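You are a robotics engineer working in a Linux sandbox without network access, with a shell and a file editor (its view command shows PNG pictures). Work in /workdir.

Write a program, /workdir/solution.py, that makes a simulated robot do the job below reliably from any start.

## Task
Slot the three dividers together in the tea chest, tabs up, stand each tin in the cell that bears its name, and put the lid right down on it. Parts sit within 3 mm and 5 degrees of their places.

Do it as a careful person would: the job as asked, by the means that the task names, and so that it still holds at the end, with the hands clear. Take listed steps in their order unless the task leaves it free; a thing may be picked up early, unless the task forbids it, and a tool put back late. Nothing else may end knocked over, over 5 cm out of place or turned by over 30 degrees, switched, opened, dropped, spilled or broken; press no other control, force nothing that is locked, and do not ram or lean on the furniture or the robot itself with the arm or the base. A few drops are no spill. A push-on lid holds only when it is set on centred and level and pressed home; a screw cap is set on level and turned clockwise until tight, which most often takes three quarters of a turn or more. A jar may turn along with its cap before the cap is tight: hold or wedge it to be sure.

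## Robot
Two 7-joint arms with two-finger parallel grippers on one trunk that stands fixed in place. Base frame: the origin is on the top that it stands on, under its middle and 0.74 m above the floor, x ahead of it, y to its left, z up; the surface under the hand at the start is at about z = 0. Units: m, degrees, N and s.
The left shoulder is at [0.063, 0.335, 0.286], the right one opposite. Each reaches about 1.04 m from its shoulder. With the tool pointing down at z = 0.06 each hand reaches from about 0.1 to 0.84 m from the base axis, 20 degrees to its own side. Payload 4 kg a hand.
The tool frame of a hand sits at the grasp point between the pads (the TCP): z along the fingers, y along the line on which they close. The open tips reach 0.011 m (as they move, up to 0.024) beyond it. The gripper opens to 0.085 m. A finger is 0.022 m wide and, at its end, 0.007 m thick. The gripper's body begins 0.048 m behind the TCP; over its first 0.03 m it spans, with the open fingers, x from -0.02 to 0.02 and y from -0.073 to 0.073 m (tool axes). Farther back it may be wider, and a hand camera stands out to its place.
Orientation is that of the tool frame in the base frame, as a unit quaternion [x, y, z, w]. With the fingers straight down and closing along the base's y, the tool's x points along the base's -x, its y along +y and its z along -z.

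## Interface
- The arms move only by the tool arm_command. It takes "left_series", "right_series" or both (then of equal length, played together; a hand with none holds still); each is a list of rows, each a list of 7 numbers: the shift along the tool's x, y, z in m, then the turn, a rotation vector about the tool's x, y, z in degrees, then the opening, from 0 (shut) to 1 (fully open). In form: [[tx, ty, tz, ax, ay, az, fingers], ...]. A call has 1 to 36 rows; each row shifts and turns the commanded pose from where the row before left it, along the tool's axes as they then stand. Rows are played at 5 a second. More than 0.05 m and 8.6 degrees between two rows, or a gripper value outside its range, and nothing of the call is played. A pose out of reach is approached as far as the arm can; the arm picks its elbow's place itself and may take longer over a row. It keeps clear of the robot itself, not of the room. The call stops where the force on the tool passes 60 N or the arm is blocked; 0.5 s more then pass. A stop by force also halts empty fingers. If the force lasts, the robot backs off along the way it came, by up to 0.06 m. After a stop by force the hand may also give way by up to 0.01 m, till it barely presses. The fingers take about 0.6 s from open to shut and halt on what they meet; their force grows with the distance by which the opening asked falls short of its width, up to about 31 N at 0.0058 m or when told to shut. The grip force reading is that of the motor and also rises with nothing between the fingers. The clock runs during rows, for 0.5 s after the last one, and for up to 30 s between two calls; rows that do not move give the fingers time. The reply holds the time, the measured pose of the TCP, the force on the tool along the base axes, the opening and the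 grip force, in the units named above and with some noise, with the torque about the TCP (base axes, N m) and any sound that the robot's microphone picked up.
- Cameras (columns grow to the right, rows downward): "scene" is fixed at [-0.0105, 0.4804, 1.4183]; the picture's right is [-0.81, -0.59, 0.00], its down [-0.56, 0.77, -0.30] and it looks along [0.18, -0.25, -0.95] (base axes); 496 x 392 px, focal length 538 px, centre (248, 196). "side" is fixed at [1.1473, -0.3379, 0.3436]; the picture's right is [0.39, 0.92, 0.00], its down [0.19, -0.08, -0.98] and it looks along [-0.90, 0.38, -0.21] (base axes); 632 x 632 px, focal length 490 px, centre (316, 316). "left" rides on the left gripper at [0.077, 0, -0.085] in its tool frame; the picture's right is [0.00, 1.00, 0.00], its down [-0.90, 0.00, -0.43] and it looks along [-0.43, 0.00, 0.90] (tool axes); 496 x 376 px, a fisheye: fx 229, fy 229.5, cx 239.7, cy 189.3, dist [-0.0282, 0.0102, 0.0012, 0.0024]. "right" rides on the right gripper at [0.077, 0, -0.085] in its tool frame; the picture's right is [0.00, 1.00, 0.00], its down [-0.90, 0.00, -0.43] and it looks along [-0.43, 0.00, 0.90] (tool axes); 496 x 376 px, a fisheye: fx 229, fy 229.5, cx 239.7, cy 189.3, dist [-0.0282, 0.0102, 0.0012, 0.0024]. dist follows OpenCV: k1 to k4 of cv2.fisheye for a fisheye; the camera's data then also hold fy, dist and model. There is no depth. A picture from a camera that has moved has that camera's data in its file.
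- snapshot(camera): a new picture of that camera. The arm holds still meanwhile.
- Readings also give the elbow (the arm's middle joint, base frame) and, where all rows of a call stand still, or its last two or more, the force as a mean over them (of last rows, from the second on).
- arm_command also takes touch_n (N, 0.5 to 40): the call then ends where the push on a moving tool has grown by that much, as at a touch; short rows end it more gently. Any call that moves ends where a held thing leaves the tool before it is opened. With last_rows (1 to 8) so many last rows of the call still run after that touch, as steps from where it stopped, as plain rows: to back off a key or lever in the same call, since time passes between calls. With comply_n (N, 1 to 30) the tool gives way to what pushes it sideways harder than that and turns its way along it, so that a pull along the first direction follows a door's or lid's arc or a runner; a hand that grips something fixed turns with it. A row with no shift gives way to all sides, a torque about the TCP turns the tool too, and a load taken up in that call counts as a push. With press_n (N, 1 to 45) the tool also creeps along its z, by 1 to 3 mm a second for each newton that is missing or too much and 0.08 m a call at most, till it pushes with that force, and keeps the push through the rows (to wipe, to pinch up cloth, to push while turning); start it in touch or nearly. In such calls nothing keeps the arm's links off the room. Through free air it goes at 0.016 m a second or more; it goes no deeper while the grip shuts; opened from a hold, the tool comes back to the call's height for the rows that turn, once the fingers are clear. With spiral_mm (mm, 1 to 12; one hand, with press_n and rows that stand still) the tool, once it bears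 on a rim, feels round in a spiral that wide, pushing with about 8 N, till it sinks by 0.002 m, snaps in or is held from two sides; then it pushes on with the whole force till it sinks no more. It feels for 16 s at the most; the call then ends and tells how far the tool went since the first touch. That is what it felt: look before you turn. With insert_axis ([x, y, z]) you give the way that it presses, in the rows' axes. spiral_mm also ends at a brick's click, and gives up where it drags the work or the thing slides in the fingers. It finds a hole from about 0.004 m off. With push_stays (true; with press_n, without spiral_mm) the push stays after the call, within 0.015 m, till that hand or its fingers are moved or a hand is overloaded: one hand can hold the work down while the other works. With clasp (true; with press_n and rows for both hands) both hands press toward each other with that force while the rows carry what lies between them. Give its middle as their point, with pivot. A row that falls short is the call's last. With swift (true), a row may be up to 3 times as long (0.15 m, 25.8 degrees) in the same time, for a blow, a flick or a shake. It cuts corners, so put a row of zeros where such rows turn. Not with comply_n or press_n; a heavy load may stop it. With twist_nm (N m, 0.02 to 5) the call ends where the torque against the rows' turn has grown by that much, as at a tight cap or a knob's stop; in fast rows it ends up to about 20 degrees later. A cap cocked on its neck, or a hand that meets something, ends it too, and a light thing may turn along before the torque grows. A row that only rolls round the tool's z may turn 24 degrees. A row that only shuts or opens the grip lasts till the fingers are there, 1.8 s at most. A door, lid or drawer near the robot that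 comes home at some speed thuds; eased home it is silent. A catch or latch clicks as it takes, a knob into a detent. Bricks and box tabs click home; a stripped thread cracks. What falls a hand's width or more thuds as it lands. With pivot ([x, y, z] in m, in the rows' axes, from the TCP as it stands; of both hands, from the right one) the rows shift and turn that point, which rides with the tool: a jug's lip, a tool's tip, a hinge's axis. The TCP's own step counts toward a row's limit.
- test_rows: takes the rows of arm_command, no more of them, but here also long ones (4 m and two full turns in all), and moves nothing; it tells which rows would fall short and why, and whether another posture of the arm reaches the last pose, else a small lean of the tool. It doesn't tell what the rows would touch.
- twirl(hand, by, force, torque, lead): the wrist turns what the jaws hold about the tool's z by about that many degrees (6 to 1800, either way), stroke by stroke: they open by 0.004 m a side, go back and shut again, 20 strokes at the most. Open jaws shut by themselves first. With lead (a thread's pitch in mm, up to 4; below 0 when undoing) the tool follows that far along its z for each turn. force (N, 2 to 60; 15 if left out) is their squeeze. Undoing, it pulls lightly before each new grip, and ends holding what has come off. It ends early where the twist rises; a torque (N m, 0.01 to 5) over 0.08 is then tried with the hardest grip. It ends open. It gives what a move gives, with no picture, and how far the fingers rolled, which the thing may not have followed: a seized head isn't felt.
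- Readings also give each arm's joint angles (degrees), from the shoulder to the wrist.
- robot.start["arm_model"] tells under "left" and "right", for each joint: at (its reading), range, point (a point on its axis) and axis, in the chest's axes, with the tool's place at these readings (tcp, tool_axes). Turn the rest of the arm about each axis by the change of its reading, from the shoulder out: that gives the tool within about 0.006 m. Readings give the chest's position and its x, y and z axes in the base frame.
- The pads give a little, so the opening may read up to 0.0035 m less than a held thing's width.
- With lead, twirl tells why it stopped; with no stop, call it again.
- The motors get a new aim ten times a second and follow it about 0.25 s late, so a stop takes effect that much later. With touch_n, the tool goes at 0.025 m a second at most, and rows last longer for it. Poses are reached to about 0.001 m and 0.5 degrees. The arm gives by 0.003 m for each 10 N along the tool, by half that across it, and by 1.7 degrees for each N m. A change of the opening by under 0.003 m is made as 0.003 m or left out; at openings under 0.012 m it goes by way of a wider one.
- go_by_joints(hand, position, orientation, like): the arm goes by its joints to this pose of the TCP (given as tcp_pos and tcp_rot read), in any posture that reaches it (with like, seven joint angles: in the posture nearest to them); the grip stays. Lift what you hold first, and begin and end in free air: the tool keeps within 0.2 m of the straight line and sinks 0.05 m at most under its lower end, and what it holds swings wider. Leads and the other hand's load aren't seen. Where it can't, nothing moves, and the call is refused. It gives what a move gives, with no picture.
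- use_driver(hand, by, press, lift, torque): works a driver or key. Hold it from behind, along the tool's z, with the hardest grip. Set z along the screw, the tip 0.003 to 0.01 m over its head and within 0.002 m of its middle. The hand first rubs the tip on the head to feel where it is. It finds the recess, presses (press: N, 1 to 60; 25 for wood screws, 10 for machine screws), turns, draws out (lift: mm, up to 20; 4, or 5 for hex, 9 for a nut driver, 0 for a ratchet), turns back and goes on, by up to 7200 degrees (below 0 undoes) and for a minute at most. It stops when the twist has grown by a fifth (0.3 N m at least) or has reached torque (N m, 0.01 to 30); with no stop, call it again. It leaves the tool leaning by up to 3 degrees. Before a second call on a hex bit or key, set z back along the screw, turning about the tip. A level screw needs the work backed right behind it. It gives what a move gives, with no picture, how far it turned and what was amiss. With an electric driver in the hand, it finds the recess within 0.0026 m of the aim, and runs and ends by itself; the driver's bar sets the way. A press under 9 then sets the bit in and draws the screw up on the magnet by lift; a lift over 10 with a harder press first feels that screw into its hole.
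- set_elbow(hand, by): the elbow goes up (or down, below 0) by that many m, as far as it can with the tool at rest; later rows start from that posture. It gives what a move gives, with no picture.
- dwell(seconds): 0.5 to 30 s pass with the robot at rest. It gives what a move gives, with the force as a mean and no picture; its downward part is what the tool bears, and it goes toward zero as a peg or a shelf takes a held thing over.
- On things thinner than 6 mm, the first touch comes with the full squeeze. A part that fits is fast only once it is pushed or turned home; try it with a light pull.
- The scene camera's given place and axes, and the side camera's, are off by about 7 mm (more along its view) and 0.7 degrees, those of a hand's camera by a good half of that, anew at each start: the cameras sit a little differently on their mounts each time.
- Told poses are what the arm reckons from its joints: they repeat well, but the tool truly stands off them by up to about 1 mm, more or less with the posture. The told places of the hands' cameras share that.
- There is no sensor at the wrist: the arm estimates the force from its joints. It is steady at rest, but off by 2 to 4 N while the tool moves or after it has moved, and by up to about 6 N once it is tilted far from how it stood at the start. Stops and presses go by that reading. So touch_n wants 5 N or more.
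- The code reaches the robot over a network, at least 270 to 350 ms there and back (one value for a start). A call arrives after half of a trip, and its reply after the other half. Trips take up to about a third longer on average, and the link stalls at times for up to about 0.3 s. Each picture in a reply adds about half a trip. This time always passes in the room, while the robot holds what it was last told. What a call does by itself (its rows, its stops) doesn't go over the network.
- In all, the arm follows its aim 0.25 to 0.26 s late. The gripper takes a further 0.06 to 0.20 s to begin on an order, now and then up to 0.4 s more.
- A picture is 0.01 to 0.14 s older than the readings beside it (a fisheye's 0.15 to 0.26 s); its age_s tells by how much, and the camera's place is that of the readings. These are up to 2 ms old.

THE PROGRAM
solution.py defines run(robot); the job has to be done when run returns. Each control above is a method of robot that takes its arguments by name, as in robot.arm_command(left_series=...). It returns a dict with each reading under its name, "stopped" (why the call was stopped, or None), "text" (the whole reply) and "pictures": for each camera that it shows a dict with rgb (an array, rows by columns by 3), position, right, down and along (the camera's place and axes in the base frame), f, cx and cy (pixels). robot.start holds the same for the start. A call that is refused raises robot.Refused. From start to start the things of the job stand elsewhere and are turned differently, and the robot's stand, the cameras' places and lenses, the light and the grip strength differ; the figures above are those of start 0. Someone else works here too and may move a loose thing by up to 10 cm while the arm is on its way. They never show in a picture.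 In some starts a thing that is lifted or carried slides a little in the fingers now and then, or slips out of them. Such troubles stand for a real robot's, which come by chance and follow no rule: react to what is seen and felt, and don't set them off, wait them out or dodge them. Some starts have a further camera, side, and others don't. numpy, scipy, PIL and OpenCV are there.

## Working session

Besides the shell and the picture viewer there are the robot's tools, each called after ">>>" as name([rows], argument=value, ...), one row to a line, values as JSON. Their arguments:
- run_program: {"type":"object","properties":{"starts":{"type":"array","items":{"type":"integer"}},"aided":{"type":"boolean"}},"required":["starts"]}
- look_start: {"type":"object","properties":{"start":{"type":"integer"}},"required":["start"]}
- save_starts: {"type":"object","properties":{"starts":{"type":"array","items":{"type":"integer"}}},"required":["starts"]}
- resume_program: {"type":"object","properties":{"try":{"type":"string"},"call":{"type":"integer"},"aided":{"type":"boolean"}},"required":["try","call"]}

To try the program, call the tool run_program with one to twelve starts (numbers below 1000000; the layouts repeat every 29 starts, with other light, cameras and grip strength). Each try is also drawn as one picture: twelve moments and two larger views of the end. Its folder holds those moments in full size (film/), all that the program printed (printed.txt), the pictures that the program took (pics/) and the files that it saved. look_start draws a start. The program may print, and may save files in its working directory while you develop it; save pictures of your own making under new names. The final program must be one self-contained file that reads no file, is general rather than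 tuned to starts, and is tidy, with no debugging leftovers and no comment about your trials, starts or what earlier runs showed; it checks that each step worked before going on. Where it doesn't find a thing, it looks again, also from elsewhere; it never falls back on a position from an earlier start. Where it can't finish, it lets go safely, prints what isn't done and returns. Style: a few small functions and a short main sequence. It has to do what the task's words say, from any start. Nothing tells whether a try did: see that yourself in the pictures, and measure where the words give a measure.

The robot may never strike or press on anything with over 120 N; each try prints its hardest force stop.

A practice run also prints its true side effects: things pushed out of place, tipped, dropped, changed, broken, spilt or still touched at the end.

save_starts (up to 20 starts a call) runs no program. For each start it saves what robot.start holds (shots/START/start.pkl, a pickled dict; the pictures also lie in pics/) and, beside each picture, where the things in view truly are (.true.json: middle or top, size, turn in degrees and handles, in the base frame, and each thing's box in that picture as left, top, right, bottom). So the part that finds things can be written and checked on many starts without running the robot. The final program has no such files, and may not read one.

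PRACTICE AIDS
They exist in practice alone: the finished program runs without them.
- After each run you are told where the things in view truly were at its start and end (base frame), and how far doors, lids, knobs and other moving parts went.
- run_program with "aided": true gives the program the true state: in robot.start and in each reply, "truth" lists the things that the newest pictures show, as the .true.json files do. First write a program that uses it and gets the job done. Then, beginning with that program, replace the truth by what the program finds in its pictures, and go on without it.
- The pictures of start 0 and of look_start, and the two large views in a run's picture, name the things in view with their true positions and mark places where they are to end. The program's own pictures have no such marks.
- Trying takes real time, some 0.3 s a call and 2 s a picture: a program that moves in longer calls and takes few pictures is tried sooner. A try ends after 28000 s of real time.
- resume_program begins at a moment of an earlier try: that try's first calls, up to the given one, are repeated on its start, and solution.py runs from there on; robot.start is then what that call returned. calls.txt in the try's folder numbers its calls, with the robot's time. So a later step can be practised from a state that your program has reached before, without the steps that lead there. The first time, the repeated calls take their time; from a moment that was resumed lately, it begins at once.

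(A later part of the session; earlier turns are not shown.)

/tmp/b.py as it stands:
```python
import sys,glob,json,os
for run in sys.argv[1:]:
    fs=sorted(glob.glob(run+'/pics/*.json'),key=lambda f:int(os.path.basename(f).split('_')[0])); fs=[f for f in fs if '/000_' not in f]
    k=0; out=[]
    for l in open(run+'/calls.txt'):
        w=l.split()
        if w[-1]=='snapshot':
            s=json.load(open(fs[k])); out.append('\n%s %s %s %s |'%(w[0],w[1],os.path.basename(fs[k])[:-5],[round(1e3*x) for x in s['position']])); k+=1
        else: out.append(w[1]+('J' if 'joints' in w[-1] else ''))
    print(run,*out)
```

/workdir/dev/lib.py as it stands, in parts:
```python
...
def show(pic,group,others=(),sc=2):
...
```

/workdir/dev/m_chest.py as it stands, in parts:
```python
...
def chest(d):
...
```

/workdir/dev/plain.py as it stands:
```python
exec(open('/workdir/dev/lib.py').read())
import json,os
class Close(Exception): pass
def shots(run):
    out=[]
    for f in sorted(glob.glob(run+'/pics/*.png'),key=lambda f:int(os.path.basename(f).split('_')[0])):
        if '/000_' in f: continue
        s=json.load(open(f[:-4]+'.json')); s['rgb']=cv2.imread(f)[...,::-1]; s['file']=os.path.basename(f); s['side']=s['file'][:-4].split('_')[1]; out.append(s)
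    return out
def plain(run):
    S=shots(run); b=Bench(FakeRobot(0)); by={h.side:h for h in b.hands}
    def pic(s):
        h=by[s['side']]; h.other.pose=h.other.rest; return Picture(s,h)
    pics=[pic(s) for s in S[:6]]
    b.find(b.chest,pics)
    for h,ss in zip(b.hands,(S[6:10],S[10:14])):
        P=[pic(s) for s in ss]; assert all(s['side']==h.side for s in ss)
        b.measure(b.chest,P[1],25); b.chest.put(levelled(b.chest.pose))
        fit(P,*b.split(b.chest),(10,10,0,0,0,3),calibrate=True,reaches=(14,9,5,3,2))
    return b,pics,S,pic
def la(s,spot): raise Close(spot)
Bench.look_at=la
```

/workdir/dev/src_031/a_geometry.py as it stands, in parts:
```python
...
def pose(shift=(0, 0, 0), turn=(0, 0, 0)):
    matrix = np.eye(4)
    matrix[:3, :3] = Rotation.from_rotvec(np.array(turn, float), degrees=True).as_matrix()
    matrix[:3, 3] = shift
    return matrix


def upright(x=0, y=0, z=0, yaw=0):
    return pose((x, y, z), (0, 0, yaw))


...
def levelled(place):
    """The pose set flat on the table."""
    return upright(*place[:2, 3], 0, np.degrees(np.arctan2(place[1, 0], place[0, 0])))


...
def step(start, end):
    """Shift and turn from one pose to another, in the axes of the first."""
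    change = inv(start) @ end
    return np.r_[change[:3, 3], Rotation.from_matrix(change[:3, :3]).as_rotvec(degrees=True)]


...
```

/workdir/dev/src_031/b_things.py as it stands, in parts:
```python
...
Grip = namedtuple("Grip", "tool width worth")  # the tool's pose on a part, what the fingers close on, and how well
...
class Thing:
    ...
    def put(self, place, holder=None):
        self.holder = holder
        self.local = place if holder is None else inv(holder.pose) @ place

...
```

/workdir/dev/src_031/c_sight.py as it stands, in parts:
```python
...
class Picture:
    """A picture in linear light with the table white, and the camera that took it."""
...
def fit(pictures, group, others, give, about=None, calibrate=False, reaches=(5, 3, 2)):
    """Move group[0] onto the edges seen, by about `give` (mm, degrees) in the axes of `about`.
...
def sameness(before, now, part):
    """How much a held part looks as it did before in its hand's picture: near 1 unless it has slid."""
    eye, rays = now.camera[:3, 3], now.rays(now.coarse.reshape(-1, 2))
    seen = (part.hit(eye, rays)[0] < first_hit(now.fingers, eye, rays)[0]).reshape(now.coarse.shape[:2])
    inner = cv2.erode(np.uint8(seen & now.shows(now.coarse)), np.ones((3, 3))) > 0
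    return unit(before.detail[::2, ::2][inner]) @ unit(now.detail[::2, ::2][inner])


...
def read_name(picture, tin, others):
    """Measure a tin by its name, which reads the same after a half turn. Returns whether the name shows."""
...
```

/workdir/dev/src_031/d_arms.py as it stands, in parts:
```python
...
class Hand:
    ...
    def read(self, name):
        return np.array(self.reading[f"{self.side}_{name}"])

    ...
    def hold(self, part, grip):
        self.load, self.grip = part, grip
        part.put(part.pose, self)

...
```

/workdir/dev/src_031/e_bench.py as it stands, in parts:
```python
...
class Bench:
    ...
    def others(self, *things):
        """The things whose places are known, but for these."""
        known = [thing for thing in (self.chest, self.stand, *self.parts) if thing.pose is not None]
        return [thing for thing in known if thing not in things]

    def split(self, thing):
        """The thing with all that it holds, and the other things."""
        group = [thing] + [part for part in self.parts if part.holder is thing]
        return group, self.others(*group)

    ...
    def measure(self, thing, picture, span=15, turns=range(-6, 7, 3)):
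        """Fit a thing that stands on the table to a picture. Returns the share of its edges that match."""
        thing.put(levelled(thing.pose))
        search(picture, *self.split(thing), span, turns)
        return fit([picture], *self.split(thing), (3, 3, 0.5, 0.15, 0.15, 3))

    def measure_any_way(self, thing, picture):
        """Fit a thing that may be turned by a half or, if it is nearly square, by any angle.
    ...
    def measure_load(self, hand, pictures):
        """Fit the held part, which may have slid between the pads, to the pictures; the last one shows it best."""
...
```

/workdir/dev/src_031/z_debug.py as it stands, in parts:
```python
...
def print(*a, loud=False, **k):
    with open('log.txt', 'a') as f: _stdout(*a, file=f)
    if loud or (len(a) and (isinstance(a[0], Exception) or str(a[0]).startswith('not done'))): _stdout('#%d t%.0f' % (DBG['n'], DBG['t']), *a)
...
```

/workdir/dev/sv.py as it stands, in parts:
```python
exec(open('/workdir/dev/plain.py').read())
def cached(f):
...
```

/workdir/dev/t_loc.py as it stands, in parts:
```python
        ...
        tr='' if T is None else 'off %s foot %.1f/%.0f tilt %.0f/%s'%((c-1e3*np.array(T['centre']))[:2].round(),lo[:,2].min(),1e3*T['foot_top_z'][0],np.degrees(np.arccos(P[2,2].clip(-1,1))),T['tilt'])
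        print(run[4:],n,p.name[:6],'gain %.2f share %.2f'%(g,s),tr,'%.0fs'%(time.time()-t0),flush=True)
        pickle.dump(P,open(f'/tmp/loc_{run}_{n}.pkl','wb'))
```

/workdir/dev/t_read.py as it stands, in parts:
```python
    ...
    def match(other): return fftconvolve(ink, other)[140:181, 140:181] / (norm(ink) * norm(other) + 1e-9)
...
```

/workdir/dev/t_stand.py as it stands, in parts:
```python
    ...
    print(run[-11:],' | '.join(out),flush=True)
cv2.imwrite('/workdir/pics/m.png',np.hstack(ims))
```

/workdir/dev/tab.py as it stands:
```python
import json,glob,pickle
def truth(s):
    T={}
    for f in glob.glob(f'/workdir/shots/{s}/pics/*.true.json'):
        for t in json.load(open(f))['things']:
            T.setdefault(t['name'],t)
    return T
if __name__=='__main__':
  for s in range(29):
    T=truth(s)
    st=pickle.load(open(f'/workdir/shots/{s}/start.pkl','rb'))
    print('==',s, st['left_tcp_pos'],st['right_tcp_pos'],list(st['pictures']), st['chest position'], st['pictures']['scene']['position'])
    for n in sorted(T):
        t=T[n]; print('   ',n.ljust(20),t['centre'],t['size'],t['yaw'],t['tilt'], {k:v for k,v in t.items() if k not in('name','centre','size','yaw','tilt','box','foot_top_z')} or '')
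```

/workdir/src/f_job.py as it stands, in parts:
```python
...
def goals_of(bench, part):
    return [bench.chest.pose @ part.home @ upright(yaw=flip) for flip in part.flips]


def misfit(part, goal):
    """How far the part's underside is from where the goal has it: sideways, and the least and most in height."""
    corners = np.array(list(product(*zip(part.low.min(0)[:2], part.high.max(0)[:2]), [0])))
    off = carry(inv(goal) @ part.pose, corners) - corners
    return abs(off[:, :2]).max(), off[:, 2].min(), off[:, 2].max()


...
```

```bash
cd /workdir && cat dev/lib.py | head -60; cat dev/ends.py; python /tmp/b.py runs/031_start153 | tail -60
```

```text
import sys,pickle,time,glob
sys.path.insert(0,'/workdir/dev')
for f in sorted(glob.glob('/workdir/src/[a-y]_*.py')): exec(compile(open(f).read(),f,'exec'))
from tab import truth
np.set_printoptions(precision=2,suppress=True,linewidth=170)
class Far: width=85; pose=upright(0,0,5000); load=None
class FakeHand:
    def __init__(s,width=85): s.width=width; s.mount=np.eye(4); s.pose=None; s.other=Far
class FakeRobot:
    def __init__(s,n): s.start=pickle.load(open(f'/workdir/shots/{n}/start.pkl','rb'))
def make():
    T=dict(chest=Thing('tea chest',chest_boxes(),symmetric=False),stand=Thing('divider stand',stand_boxes(),symmetric=False))
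    T.update(zip(['twin','long','middle',*CELLS,'lid'],make_parts())); T['lid'].name='tea chest lid'
    for n,y in(('long',-45),('twin',0),('middle',45)): T[n].holder=T['stand']; T[n].local=upright(0,y,6)
    return T
def true_pose(t):
    return upright(t['centre'][0]*1e3,t['centre'][1]*1e3,t['foot_top_z'][0]*1e3,t['yaw']+(90 if 'stand' in t['name'] else 0))
def show(pic,group,others=(),sc=2):
    im=(np.clip(pic.light*.55,0,1)**(1/2.2)*255).astype(np.uint8)[...,::-1]; im=cv2.resize(im,None,fx=sc,fy=sc,interpolation=cv2.INTER_CUBIC)
    D=lambda P,c:[cv2.circle(im,tuple(np.round((p+.5)*sc-.5).astype(int).tolist()),1,c,-1) for p in P if abs(p).max()<1e4]
    if group:
        P,n,c=outline(pic,list(group),list(others))
        if len(P):
            q,ok=find_edges(pic,P,n,c,2,group[0].faintest_edge); px=pic.project(P); good=ok&(norm(q-px,axis=1)<.8)
            D(px[good],(0,255,0)); D(px[~good],(0,0,255))
    return im
from resume import load
MODEL=pickle.load(open('/workdir/shots/0/start.pkl','rb'))['arm_model']
class LogRobot:
    def __init__(s,e): s.start=dict(e['hands']['left'][4],arm_model=MODEL)
def restore(e,b=None,things=True):
    b=b or Bench(LogRobot(e)); by={t.name:t for t in (b.chest,b.stand,*b.parts)}; by.update({h.side:h for h in b.hands})
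    if things:
        for n,(h,l) in e['things'].items(): by[n].holder=by.get(h); by[n].local=l
    for h in b.hands:
        h.pose,h.mount,w,ld,h.reading=e['hands'][h.side]; h.load=by.get(ld); h.opening=0 if ld else min(85,w); h.grip=Grip(inv(h.load.local),w,1) if ld else None
    return b,by
def picture(e,b):
    by={h.side:h for h in b.hands}
    for h in b.hands: h.pose,_,w,ld,h.reading=e['hands'][h.side]
    shot=dict(e['shot'],rgb=cv2.imdecode(e['shot']['rgb'],cv2.IMREAD_UNCHANGED))
    p=Picture(shot,by.get(e['cam']))
    if p.hand: p.hand.pose=p.tool
    return p
NAME={'chest':'tea chest','stand':'divider stand','lid':'tea chest lid'}
def truths(L):
    T={}
    for e in L.values():
        for t in e['truth'] or []: T[t['name']]=t
    return T
"""ends.py FILE: lines 'start: chest x y yaw; mint; assam; earl; lemon; rooibos; breakfast; twin; long; middle; lid' (mm)"""
import sys,numpy as np
H=[(-80,-30.5,0),(-21,-30.5,0),(59,-30.5,0),(-80,30.5,0),(-21,30.5,0),(59,30.5,0),(-57.5,0,90),(0,0,0),(15.5,0,90),(0,0,0)]
for l in open(sys.argv[1]):
    n,r=l.split(':'); v=np.array([x.split() for x in r.split(';')],float); c=v[0]; a=np.radians(c[2]); R=np.array([[np.cos(a),np.sin(a)],[-np.sin(a),np.cos(a)]])
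    d=[np.linalg.norm(R@(p[:2]-c[:2])-h[:2]) for p,h in zip(v[1:],H)]; t=[(p[2]-c[2]-h[2]+90)%180-90 for p,h in zip(v[1:],H)]
    print(n,' '.join('%.1f/%+d'%x for x in zip(d,t)),'| max %.1f mm %d deg'%(max(d),max(map(abs,t))))
108 396.4 137_left [277, 136, 211] | 398.6 401.8 403.4 
112 403.7 141_left [275, 136, 158] | 406.1 411.9 
115 412.2 144_left [412, -157, 250] | 419.4 
117 419.7 147_right [215, -218, 286] | 427.6 430.7 433.5 
121 433.8 151_left [413, -160, 245] | 
122 434.9 152_right [215, -218, 286] | 442.6 445.6 448.4 
126 448.7 157_left [414, -159, 243] | 
127 449.8 158_right [215, -218, 286] | 457.3 460.8 463.6 
131 463.9 162_left [414, -160, 245] | 
132 464.9 163_right [215, -218, 286] | 472.6 476.0 478.7 
136 479.0 168_left [414, -156, 246] | 
137 480.2 169_right [215, -218, 286] | 488.0 491.0 493.8 
141 494.0 173_left [415, -157, 246] | 
142 495.0 174_right [215, -218, 286] | 502.7 505.7 508.4 
146 508.7 179_left [413, -157, 246] | 
147 509.9 180_right [215, -218, 286] | 517.5 520.5 523.3 529.1 534.9 537.3 
154 537.6 188_left [334, 623, 354] | 541.6 545.6 547.4 551.0 
159 551.3 193_left [216, 636, 355] | 555.8 
161 556.1 195_left [224, 187, 356] | 559.5 
163 559.8 197_left [512, 168, 355] | 563.3 566.9 
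166 567.2 201_right [216, -635, 356] | 571.8 
168 572.0 203_right [222, -187, 354] | 575.4 
170 575.7 205_right [511, -166, 353] | 579.2 582.2J 615.8 
174 616.1 210_left [341, 159, 233] | 621.4 
176 621.6 212_left [213, 287, 234] | 629.9 632.9 
179 633.2 215_left [86, 161, 234] | 637.9 
181 638.1 217_left [212, 33, 234] | 663.6 678.1 679.7 682.9 684.5 
187 684.8 224_right [148, 157, 156] | 687.2 692.2 
190 692.5 227_right [293, -72, 246] | 697.4 
192 697.7 229_left [495, 80, 245] | 705.5 708.9 710.3 712.7 
197 713.0 235_right [288, -72, 219] | 715.8 717.4 720.5 722.1 723.7 726.7 728.0 730.4 
206 730.7 244_right [292, -71, 222] | 736.0 742.4 744.1 756.2 
211 756.4 250_right [370, 285, 210] | 758.7 762.0 763.4 
215 763.6 254_right [369, 284, 156] | 766.0 771.6 
218 771.9 257_right [343, 11, 249] | 779.6 783.0 784.5 786.9 
223 787.2 263_right [343, 9, 221] | 790.7 792.3 795.4 797.0 798.6 801.9 803.3 805.7 
232 806.0 272_right [344, 8, 221] | 811.8 813.6 822.0 
236 822.2 276_left [305, 419, 210] | 824.5 827.7 829.1 
240 829.3 281_left [305, 418, 156] | 831.7 838.8 
243 839.1 284_left [276, 55, 250] | 846.7 850.2 851.6 854.0 
248 854.2 289_left [276, 53, 220] | 860.7 864.0J 865.8 870.9 
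253 871.2 294_left [280, 230, 156] | 873.3 876.5 878.1 
257 878.4 299_left [263, 250, 108] | 880.8 886.7 
260 887.0 302_left [512, -88, 200] | 894.5 898.5 899.9 902.3 
265 902.6 307_left [510, -89, 172] | 909.5 911.3 922.4 
269 922.6 312_left [514, 247, 209] | 924.9 928.0 929.6 
273 929.9 316_left [514, 246, 156] | 932.3 937.5 
276 937.8 319_left [426, -23, 248] | 945.1 948.4 949.8 952.2 
281 952.5 324_left [426, -23, 221] | 955.8 957.4 960.6 962.2 963.8 967.0 968.4 970.8 
290 971.1 333_left [426, -21, 221] | 977.2 979.0 990.0 
294 990.3 338_right [199, 162, 213] | 992.5 995.7 997.3 
298 997.6 342_right [201, 162, 154] | 1000.0 1004.4 
301 1004.7 345_right [362, 26, 247] | 1012.3 1015.7 1017.1 1019.5 
306 1019.8 350_right [364, 25, 219] | 1023.3 1024.9 1028.0 1029.6 1031.2 1034.7 1036.2 1038.6 
315 1038.9 360_right [362, 23, 221] | 1046.2 1047.9 1051.2 
319 1051.5 364_right [334, -556, 204] | 1053.9 1057.1 1058.7 
323 1059.0 368_right [333, -557, 146] | 1061.5 1068.1 
326 1068.3 371_right [342, 45, 220] | 1073.5 
328 1073.8 373_left [534, -47, 225] | 1079.5 1082.5 1085.3 1087.5 1089.9 
334 1090.2 380_right [344, 46, 243] | 1095.7 1099.9 1101.5
```

```bash
cd /workdir && cat > /tmp/e153.py <<'EOF'
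exec(open('/workdir/dev/plain.py').read())
b,pics,S,pic=plain('runs/031_start153')
by={s['file'][:-4]:s for s in S}
print('chest',step(np.eye(4),b.chest.pose))
for d in b.parts[:3]: d.put(b.chest.pose@d.home,b.chest)
tins={p.name:p for p in b.parts}
order=[('lemon tin',['235_right','244_right']),('rooibos tin',['263_right','272_right']),('breakfast tin',['289_left']),('mint tin',['307_left']),('assam tin',['324_left','333_left']),('earl grey tin',['350_right','360_right'])]
ims=[]
for n,fs in order:
    t=tins[n]
    for f in fs:
        s=by[f]; h=[h for h in b.hands if h.side==s['side']][0]
        h.reading=dict(h.reading); h.reading[h.side+'_width']=0.025
        p=pic(s); t.put(b.chest.pose@t.home,b.chest)
        sh=b.measure(b.chest,p); ok=read_name(p,t,b.others(t))
        print(n,f,'%.2f'%sh,ok,step(t.home,t.local),'chest',step(np.eye(4),b.chest.pose))
        if n.startswith('earl'): ims.append(cv2.resize(s['rgb'][...,::-1],None,fx=2,fy=2,interpolation=cv2.INTER_CUBIC))
cv2.imwrite('pics/m.png',np.hstack(ims))
EOF
python /tmp/e153.py
```

```text
chest [315.95 -27.33   0.     0.     0.   144.73]
lemon tin 235_right 0.93 True [ 0.5 -1.5  0.  -0.  -0.  -0. ] chest [316.53 -26.96   0.22   0.1   -0.12 144.63]
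lemon tin 244_right 0.94 True [ 0.5  0.   0.  -0.  -0.  -0. ] chest [316.43 -27.02  -0.12   0.09  -0.11 144.65]
rooibos tin 263_right 0.94 True [ 1.25 -1.    0.   -0.    0.   -0.  ] chest [316.4  -27.49  -0.5    0.14  -0.15 144.74]
rooibos tin 272_right 0.94 True [-0.25  0.   -0.   -0.    0.    0.  ] chest [316.49 -27.67  -0.53   0.16  -0.14 144.76]
breakfast tin 289_left 0.94 True [ 0.25  0.25 -0.    0.   -0.    0.  ] chest [315.81 -27.76  -0.11   0.11  -0.42 145.02]
mint tin 307_left 0.89 True [-0.  -0.5  0.   0.  -0.   0. ] chest [315.65 -28.64  -0.28   0.01  -0.27 144.95]
assam tin 324_left 0.89 True [ 1.  1.  0.  0. -0. -0.] chest [315.8  -28.45  -0.76  -0.29  -0.19 145.01]
assam tin 333_left 0.93 True [ 0.5  -0.25  0.    0.    0.    0.  ] chest [315.72 -28.51  -0.61  -0.16   0.08 144.99]
earl grey tin 350_right 0.81 True [ 1. -1.  0. -0.  0. -0.] chest [316.09 -27.67  -0.11   0.22   0.2  144.64]
earl grey tin 360_right 0.87 True [-1.  -0.5  0.  -0.   0.  -0. ] chest [315.97 -27.89  -0.62   0.07   0.03 144.66]
```

View /workdir/pics/m.png

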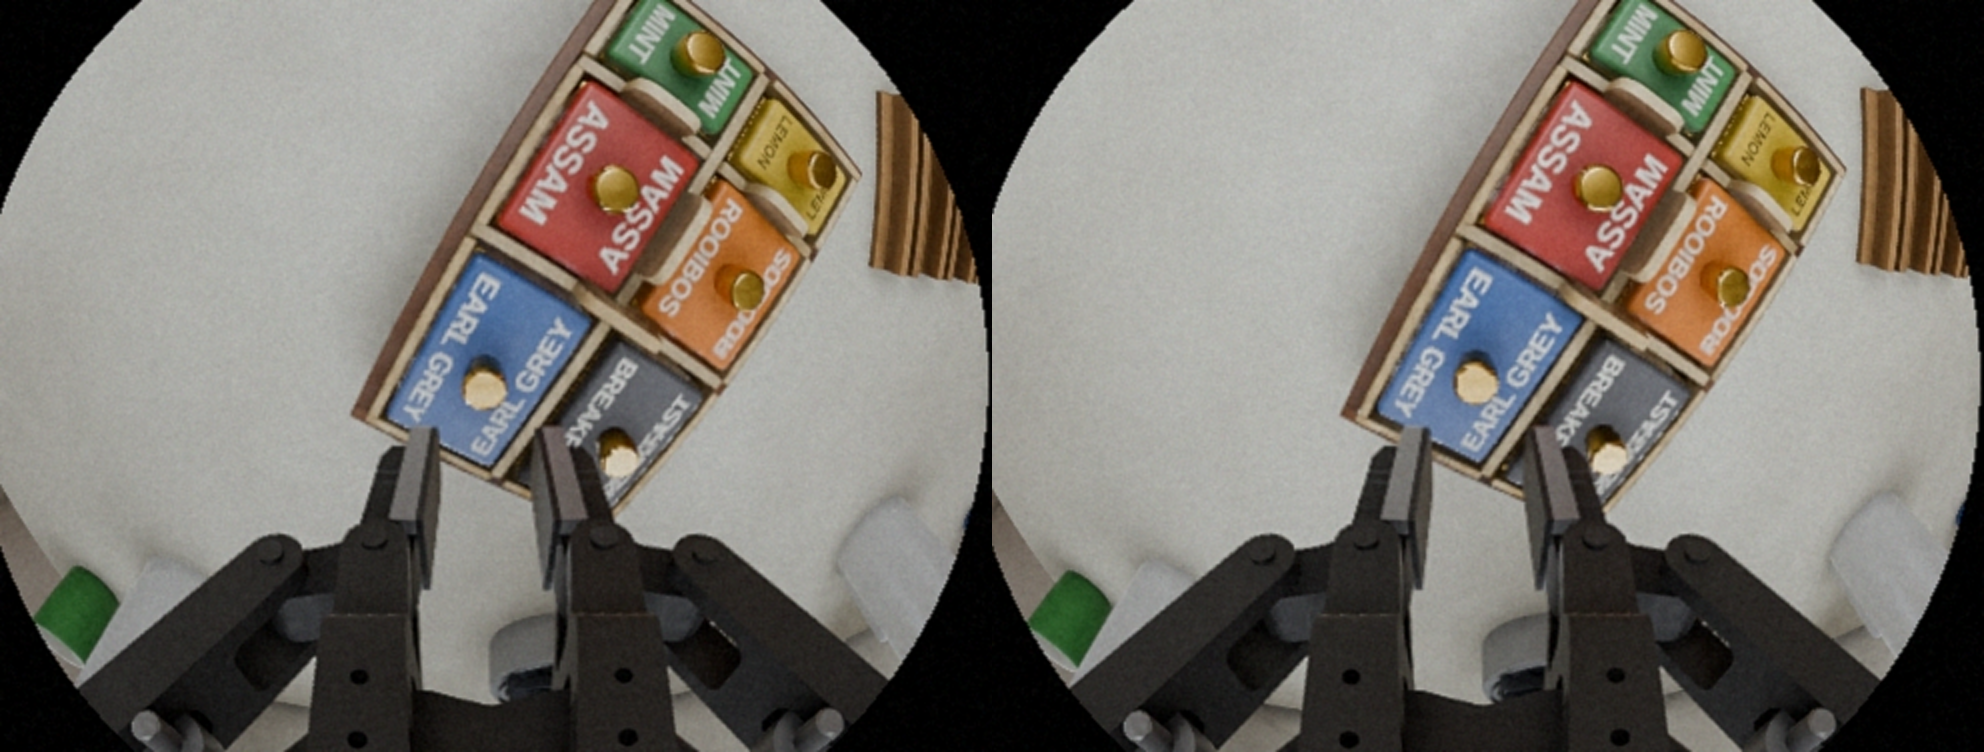

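```bash
cd /workdir && cat > /tmp/f153.py <<'EOF'
exec(open('/workdir/dev/plain.py').read())
b,pics,S,pic=plain('runs/031_start153')
by={s['file'][:-4]:s for s in S}
for d in b.parts[:3]: d.put(b.chest.pose@d.home,b.chest)
L,R=b.hands
print('mounts',step(np.eye(4),L.mount),step(np.eye(4),R.mount))
t=[p for p in b.parts if p.name=='lemon tin'][0]
def setw(h,w): h.reading=dict(h.reading); h.reading[h.side+'_width']=w
setw(L,0.032); p=pic(by['137_left']); t.put(upright(338,183,0,53)); print(b.measure_any_way(t,p),step(np.eye(4),t.pose))
setw(L,0.0151); p0=pic(by['141_left']); L.pose=p0.tool
print(fit([p0],[t],b.others(t),(0.5,0.5,0,0,0,1.5),levelled(t.pose)),step(np.eye(4),t.pose))
L.hold(t,Grip(inv(t.pose)@L.pose,16,1)); L0=t.local.copy(); print('tool in part',step(np.eye(4),inv(t.local)))
def P(name,h):
    p=Picture(by[name],h); h.pose=p.tool; return p
R.pose=R.rest
told=pose((364.1,-100.6,83.1),Rotation.from_quat([0.906,-0.424,-0.004,0.003]).as_rotvec(degrees=True))
ims=[]
for a,c in ('144_left','147_right'),('151_left','152_right'),('157_left','158_right'),('162_left','163_right'),('168_left','169_right'):
    L.pose=Picture(by[a],L).tool; own=P(a,L); print(a,'chest %.2f'%b.measure(b.chest,own),step(np.eye(4),b.chest.pose),'same %.2f'%sameness(p0,own,t))
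    place=b.chest.pose; side=P(c,R); print('  side chest %.2f'%b.measure(b.chest,side),step(np.eye(4),b.chest.pose))
    side.told=place@inv(b.chest.pose)@side.told; b.chest.put(place)
    sh=b.measure_load(L,[own,side]); print('  share %.2f'%sh,'slide',step(L0,t.local)); p0=own
    if len(ims)<4: ims+=[show(own,[t],b.others(t),3)[350:950,400:1100],show(side,[t],b.others(t),3)[200:800,400:1100]]
    keep=L.pose; L.pose=told; print('  misfit',min((misfit(t,g) for g in goals_of(b,t))),min((step(g,t.pose) for g in goals_of(b,t)),key=norm)); L.pose=keep
cv2.imwrite('pics/m.png',np.vstack([np.hstack(ims[:2]),np.hstack(ims[2:])]))
EOF
python /tmp/f153.py
```

```text
mounts [ 1.14 -1.34 -7.46  0.08  0.05 -0.09] [-1.26  2.7   9.57  0.06 -0.14 -0.04]
0.8448275862068966 [336.5  182.98   0.59   0.03  -0.01  53.03]
0.8444444444444444 [336.48 183.7    0.59   0.03  -0.01  53.36]
tool in part [ -0.68  -0.35  72.12  24.44 178.19  -0.03]
144_left chest 0.88 [315.39 -28.68   0.28   0.23  -0.01 145.05] same 0.22
  side chest 0.90 [317.08 -26.93   0.26   0.07  -0.26 144.65]
  share 0.88 slide [-0.25 -0.22  1.45 -0.29  0.11 -0.27]
  misfit (np.float64(1.2945950313650982), np.float64(2.3065206140525927), np.float64(2.4240048948946953)) [-0.35  1.25  2.37  0.12  0.03  0.14]
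151_left chest 0.89 [315.11 -28.46   0.42   0.29  -0.01 145.03] same 0.89
  side chest 0.90 [316.88 -26.93   0.31   0.11  -0.23 144.68]
  share 0.93 slide [-0.26  0.28  2.46  0.48  0.13 -1.17]
  misfit (np.float64(1.954654165528538), np.float64(2.886261034046279), np.float64(3.7084331309306746)) [-0.72  1.73  3.3   0.88  0.09 -0.74]
157_left chest 0.90 [315.46 -28.32   0.06   0.25   0.05 145.02] same 0.92
  side chest 0.89 [317.01 -26.9    0.29   0.09  -0.25 144.68]
  share 0.87 slide [-0.04 -0.19  1.52 -0.13  0.11 -0.69]
  misfit (np.float64(1.6502914322455986), np.float64(2.515228710053995), np.float64(2.7358441392227184)) [-0.31  1.58  2.63  0.24  0.03 -0.24]
162_left chest 0.90 [315.26 -28.39   0.33   0.31   0.02 145.04] same 0.97
  side chest 0.88 [316.9  -26.96   0.36   0.06  -0.23 144.63]
  share 0.87 slide [ 0.01 -0.17  1.72 -0.68 -0.32 -0.88]
  misfit (np.float64(1.600675892524908), np.float64(2.3847095563814533), np.float64(2.8710931046353942)) [-0.34  1.46  2.63 -0.32 -0.36 -0.46]
168_left chest 0.90 [315.19 -28.56   0.37   0.26  -0.04 145.04] same 0.93
  side chest 0.89 [316.93 -26.92   0.27   0.09  -0.22 144.66]
  share 0.91 slide [ 0.13 -0.12  1.77 -0.38 -0.31 -1.41]
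  misfit (np.float64(1.6148858883902975), np.float64(2.517453854863472), np.float64(2.7741793368949565)) [-0.21  1.32  2.65  0.04 -0.36 -0.99]
```

```bash
cd /workdir && ls runs/*/log.txt | wc -l; python - <<'EOF'
import glob,re,numpy as np,collections
D=collections.defaultdict(list)
for f in sorted(glob.glob('runs/0[12]*/log.txt'))[-90:]:
    L=open(f).read().split('\n')
    for i,l in enumerate(L):
        m=re.match(r'\s+is_seated (.*?) (True|False) \[(.*?)\]',l)
        if m:
            v=np.array(m[3].split(),float); kind=m[1].split()[-1]
            after='snap' if 'snap' in [x for x in L[:i] if x.startswith('#')][-1] else 'felt'
            D[kind,after].append((v,m[2],f))
for k,r in D.items():
    z=np.array([x[0][2] for x in r]); ok=np.array([x[1]=='True' for x in r])
    print(k,len(r),'False:',(~ok).sum(),'z pct',np.round(np.percentile(z[ok],(0,5,50,95,100)),2))
    for x in r:
        if x[1]=='False': print('     ',x[0],x[2])
EOF
```

```text
98
('divider', 'felt') 283 False: 37 z pct [-2.52 -1.13  0.07  1.09  2.4 ]
      [ 0.35 -0.39 56.59 -0.49 -1.17 -0.12] runs/012_start1/log.txt
      [-0.13 -0.77 56.91  0.23 -1.23 -0.28] runs/012_start1/log.txt
      [-0.57 -0.25 56.93 -0.08 -1.01 -0.15] runs/012_start1/log.txt
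      [-7.500e-01 -5.000e-02  5.621e+01 -1.700e-01 -1.060e+00  6.000e-02] runs/012_start1/log.txt
      [ 1.13 -0.74 56.3  -0.08 -1.07  0.06] runs/012_start1/log.txt
      [ 0.71 -0.07 57.13 -0.11 -1.02  0.09] runs/012_start1/log.txt
      [ 0.68  0.07 56.15  0.27 -0.87  0.23] runs/012_start1/log.txt
      [-4.200e-01 -2.900e-01  5.654e+01 -3.000e-02 -6.700e-01 -6.000e-02] runs/012_start1/log.txt
      [-0.61 -0.55 54.97 -0.18 -0.66  0.13] runs/012_start1/log.txt
      [ 0.11  0.48 57.1  -0.12 -1.09  0.  ] runs/012_start1/log.txt
      [ 0.19 -0.09 56.    0.16 -1.01 -0.07] runs/012_start1/log.txt
      [ 0.7  -0.89 56.42 -0.07 -0.99  0.08] runs/012_start1/log.txt
      [-0.1  -0.5  56.19  0.22 -1.22  0.16] runs/012_start1/log.txt
      [ 7.000e-02 -3.200e-01  5.709e+01  5.000e-02 -8.200e-01  1.300e-01] runs/012_start1/log.txt
      [ 0.14 -0.1  56.5   0.07 -0.96  0.23] runs/012_start1/log.txt
      [ 0.69 -0.14 56.11  0.23 -0.67  0.25] runs/012_start1/log.txt
      [ 0.58 -0.42 56.97 -0.1  -1.11  0.4 ] runs/012_start1/log.txt
      [-9.000e-02 -9.900e-01  5.599e+01 -3.900e-01 -9.600e-01 -2.000e-02] runs/012_start1/log.txt
      [-0.11  0.66 56.94  0.28 -0.73  0.08] runs/012_start1/log.txt
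      [ 9.000e-02  4.500e-01  5.642e+01 -0.000e+00 -7.000e-01  1.000e-02] runs/012_start1/log.txt
      [ 0.97 -0.29 58.41  0.87 -2.3  -0.25] runs/012_start2/log.txt
      [ 1.09  0.37 57.49  0.24 -1.94 -0.39] runs/012_start2/log.txt
      [ 1.450e+00 -1.550e+00  5.749e+01 -1.300e-01 -1.810e+00 -5.000e-02] runs/012_start2/log.txt
      [ 1.58 -0.38 57.35  0.41 -2.4   0.22] runs/012_start2/log.txt
      [ 1.42 -0.25 35.76  0.11 -2.47  0.18] runs/013_start1/log.txt
      [ 8.500e-01 -3.500e-01  3.572e+01 -1.000e-02 -2.440e+00 -3.100e-01] runs/013_start1/log.txt
      [ 0.91  0.05 34.49 -0.4  -1.   -0.14] runs/013_start1/log.txt
      [-0.52 -0.49 33.54 -0.47 -0.49 -0.12] runs/013_start1/log.txt
      [ 0.95 -0.18 33.88 -0.11 -0.84 -0.19] runs/013_start1/log.txt
      [-0.93  0.36 32.91  0.06  0.26 -0.04] runs/014_start14/log.txt
      [ 0.66 -0.24 16.64 -0.22 -0.02  0.1 ] runs/014_start14/log.txt
      [-0.19  0.13 16.36  0.04  0.03 -0.07] runs/015_start10/log.txt
      [-0.55 -0.03 17.68  0.46 -0.07  0.36] runs/015_start11/log.txt
      [ 1.33 -0.66 40.02 -0.14 -2.12 -0.21] runs/016_start65/log.txt
      [ 0.17 -0.15  3.97 -0.14 -0.18  0.  ] runs/021_start101/log.txt
      [ 0.04  0.33  3.97  0.22 -0.14  0.16] runs/021_start96/log.txt
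      [ 0.16 -0.77  2.65 -0.32 -0.59  0.03] runs/023_start110/log.txt
('divider', 'snap') 246 False: 0 z pct [0. 0. 0. 0. 0.]
('tin', 'felt') 498 False: 85 z pct [-4.   -0.78  0.39  1.75  2.31]
      [-1.390e+00  1.570e+00  8.566e+01  4.000e-02 -9.500e-01 -4.000e-01] runs/012_start1/log.txt
      [-3.68  0.75 85.17 -0.37  0.18  0.55] runs/012_start1/log.txt
      [-4.48  1.47 85.32 -0.32  0.32  0.66] runs/012_start1/log.txt
      [-5.71  2.01 83.69  0.    0.48  0.27] runs/012_start1/log.txt
      [ 1.290e+00 -3.300e-01  5.488e+01  2.000e-02 -2.100e-01  3.000e-02] runs/012_start1/log.txt
      [ 0.15  0.18 48.88 -0.11  0.18  0.05] runs/012_start1/log.txt
      [ 3.400e-01  2.400e-01  4.935e+01  1.800e-01 -1.000e-02  5.000e-02] runs/012_start1/log.txt
      [-0.13  0.58 49.01  0.29  0.07 -0.17] runs/012_start1/log.txt
      [ 0.24  0.51 49.64  0.2  -0.27 -0.05] runs/012_start1/log.txt
      [ 0.7   0.55 49.97  0.11 -0.22  0.06] runs/012_start1/log.txt
      [-0.26 -0.31 50.52 -0.22  0.09 -0.06] runs/012_start1/log.txt
      [ 2.400e-01  3.000e-01  5.096e+01  2.100e-01  2.000e-02 -7.000e-02] runs/012_start1/log.txt
      [-0.25  0.35 50.81  0.15  0.1   0.08] runs/012_start1/log.txt
      [ 0.32  0.14 49.87 -0.28  0.11  0.26] runs/012_start1/log.txt
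      [ 0.98  0.15 48.04  0.1  -0.14 -0.36] runs/012_start1/log.txt
      [-3.000e-02  1.300e-01  4.781e+01 -1.800e-01 -9.000e-02  3.000e-02] runs/012_start1/log.txt
      [-0.19  0.38 47.77 -0.18 -0.08  0.45] runs/012_start1/log.txt
      [ 0.36  0.07 47.25 -0.08  0.1   0.15] runs/012_start1/log.txt
      [-0.15  1.26 47.33  0.17  0.17 -0.23] runs/012_start1/log.txt
      [ 0.47  0.13 47.88 -0.2  -0.16  0.13] runs/012_start1/log.txt
      [-0.28  0.85 47.98  0.16  0.34 -0.3 ] runs/012_start1/log.txt
      [-2.2  -0.24 47.59 -0.42  0.17 -0.13] runs/012_start1/log.txt
      [-1.89 -1.52 46.71 -0.75  0.13 -0.07] runs/012_start1/log.txt
      [-1.81 -0.29 47.31  0.31  0.12  0.12] runs/012_start1/log.txt
      [-1.39e+00 -3.40e-01  4.74e+01 -5.00e-02 -1.00e-02  4.00e-02] runs/012_start1/log.txt
      [-1.32 -1.5  47.35 -0.63  0.05 -0.22] runs/012_start1/log.txt
      [-2.86 -1.05 46.02 -0.57  0.64 -0.18] runs/012_start1/log.txt
      [-2.82 -1.22 43.96 -0.55  0.57 -0.66] runs/012_start1/log.txt
      [-1.300e+00 -3.400e-01  4.456e+01 -8.000e-02 -1.000e-01  4.000e-02] runs/012_start1/log.txt
      [-4.34 -1.57 42.   -0.39  0.46 -0.43] runs/012_start1/log.txt
      [-4.300e-01 -5.100e-01  4.436e+01 -2.600e-01 -4.000e-02 -3.800e-01] runs/012_start1/log.txt
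      [-2.13 -1.22 43.67 -0.56  0.27 -0.5 ] runs/012_start1/log.txt
      [-1.72 -0.27 44.13 -0.23  0.46 -0.34] runs/012_start1/log.txt
      [ 9.500e-01 -3.300e-01  6.287e+01  1.800e-01  2.000e-02 -2.500e-01] runs/012_start2/log.txt
      [ 1.160e+00 -7.300e-01  6.338e+01 -2.100e-01 -2.000e-02 -3.200e-01] runs/012_start2/log.txt
      [ 8.00e-01 -1.20e-01  6.33e+01  2.00e-02 -4.00e-02 -1.30e-01] runs/012_start2/log.txt
      [ 0.26  0.72 63.42 -0.14  0.28 -0.46] runs/012_start2/log.txt
      [ 0.38  1.2  63.02  0.35 -0.25  0.07] runs/012_start2/log.txt
      [ 1.000e-02  1.200e-01  6.358e+01 -1.400e-01  6.000e-02  3.400e-01] runs/012_start2/log.txt
      [-0.18  0.33 62.76  0.07  0.11 -0.28] runs/012_start2/log.txt
      [ 4.700e-01 -5.400e-01  6.423e+01 -1.200e-01  3.000e-02  3.600e-01] runs/012_start2/log.txt
      [-1.000e-02 -2.000e-01  6.439e+01 -1.200e-01 -3.000e-02 -1.000e-02] runs/012_start2/log.txt
      [ 1.400e-01 -7.900e-01  6.442e+01 -1.500e-01 -1.000e-02  1.300e-01] runs/012_start2/log.txt
      [-1.500e-01  5.000e-02  6.389e+01  1.000e-01  7.000e-02 -1.800e-01] runs/012_start2/log.txt
      [ 1.800e-01 -1.000e-01  6.485e+01  2.400e-01 -1.000e-02 -1.300e-01] runs/012_start2/log.txt
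      [-4.500e-01 -2.600e-01  6.477e+01  3.200e-01  4.000e-02  1.000e-02] runs/012_start2/log.txt
      [-0.74 -0.45 64.47  0.22  0.07  0.35] runs/012_start2/log.txt
      [ 1.800e-01 -5.400e-01  6.403e+01 -1.000e-01 -1.000e-02 -1.500e-01] runs/012_start2/log.txt
      [ 1.100e-01  1.300e-01  6.448e+01  9.000e-02 -6.000e-02  7.000e-02] runs/012_start2/log.txt
      [ 0.1  -0.64 64.16 -0.13 -0.08 -0.2 ] runs/012_start2/log.txt
      [-0.4  -0.17 63.94  0.41  0.26  0.27] runs/012_start2/log.txt
      [-3.100e-01 -8.300e-01  6.452e+01  3.000e-02  1.600e-01 -1.300e-01] runs/012_start2/log.txt
      [ 1.20e-01 -4.90e-01  6.51e+01  4.00e-02 -6.00e-02 -2.40e-01] runs/012_start2/log.txt
      [-0.25 -0.37 64.56 -0.26 -0.07  0.28] runs/012_start2/log.txt
      [-1.600e-01  8.000e-02  6.169e+01 -1.400e-01  2.900e-01 -1.000e-02] runs/012_start2/log.txt
      [-1.400e-01 -2.000e-01  6.214e+01  1.000e-01  5.000e-02  2.200e-01] runs/012_start2/log.txt
      [-2.000e-01  2.700e-01  6.297e+01  3.000e-02  1.100e-01 -3.000e-01] runs/012_start2/log.txt
      [-0.24  0.8  63.14 -0.15  0.1   0.28] runs/012_start2/log.txt
      [ 5.800e-01  7.000e-01  6.369e+01  2.200e-01 -3.600e-01  3.000e-02] runs/012_start2/log.txt
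      [ 0.14  0.61 61.98 -0.11  0.5  -0.1 ] runs/012_start2/log.txt
      [ 2.800e-01 -2.900e-01  6.317e+01 -3.300e-01 -6.000e-02  2.000e-02] runs/012_start2/log.txt
      [-1.600e-01  1.000e-02  6.325e+01  3.700e-01  4.000e-02 -2.200e-01] runs/012_start2/log.txt
      [2.500e-01 9.200e-01 6.179e+01 3.000e-02 3.000e-01 3.400e-01] runs/012_start2/log.txt
      [ 4.30e-01  2.90e-01  6.27e+01  1.80e-01 -2.40e-01 -3.00e-02] runs/012_start2/log.txt
      [-1.700e-01 -9.900e-01  6.249e+01 -1.000e-01  2.000e-02  7.000e-02] runs/012_start2/log.txt
      [ 3.000e-02 -1.200e+00  6.197e+01 -1.900e-01  8.000e-02 -3.800e-01] runs/012_start2/log.txt
      [-0.09  0.14 62.02 -0.09 -0.13  0.09] runs/012_start2/log.txt
      [-0.63 -0.16 47.67 -0.12  0.06  0.09] runs/015_start9/log.txt
      [-1.060e+00 -5.000e-01  4.941e+01 -4.000e-02  6.000e-01  1.100e-01] runs/015_start9/log.txt
      [-1.470e+00 -5.800e-01  4.711e+01 -6.000e-02  5.000e-01 -2.000e-02] runs/015_start9/log.txt
      [ 0.12 -0.73  2.49 -0.07  0.03  0.06] runs/020_start77/log.txt
      [-0.28 -0.71  2.49  0.11 -0.21  0.16] runs/020_start77/log.txt
      [-0.84 -1.14  3.81 -0.21  0.04  0.05] runs/020_start87/log.txt
      [-0.06  0.35  2.59 -0.13 -0.1  -0.  ] runs/020_start89/log.txt
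      [-0.43  0.57  2.86 -0.18 -0.17 -0.08] runs/020_start89/log.txt
      [ 1.15  0.34  3.02  0.13 -0.23  0.22] runs/020_start89/log.txt
      [-0.32  0.64  2.6   0.03  0.16 -0.11] runs/020_start89/log.txt
      [ 0.01  0.07  2.65  0.03 -0.24  0.29] runs/020_start89/log.txt
      [ 0.53  0.24  2.83  0.07  0.13 -0.14] runs/020_start89/log.txt
      [-0.44 -0.2   2.44  0.13  0.02 -0.14] runs/026_start114/log.txt
      [-0.62  0.59  2.81  0.03  0.15 -0.04] runs/029_start124/log.txt
      [-0.71  0.49  2.96  0.23  0.15  0.25] runs/029_start134/log.txt
      [ 0.97 -0.24  3.38 -0.23 -0.51  0.18] runs/029_start134/log.txt
      [-0.03 -0.07  2.89 -0.02  0.07 -0.46] runs/029_start134/log.txt
      [0.49 0.59 2.84 0.48 0.02 0.04] runs/029_start134/log.txt
('tin', 'snap') 79 False: 0 z pct [0. 0. 0. 0. 0.]
('lid', 'felt') 69 False: 0 z pct [-1.1  -0.56  0.2   0.86  1.31]
('lid', 'snap') 69 False: 1 z pct [-1.5  -0.92 -0.13  0.57  0.98]
      [1.56 0.01 0.29 1.72 0.4  0.01] runs/026_start115/log.txt
```

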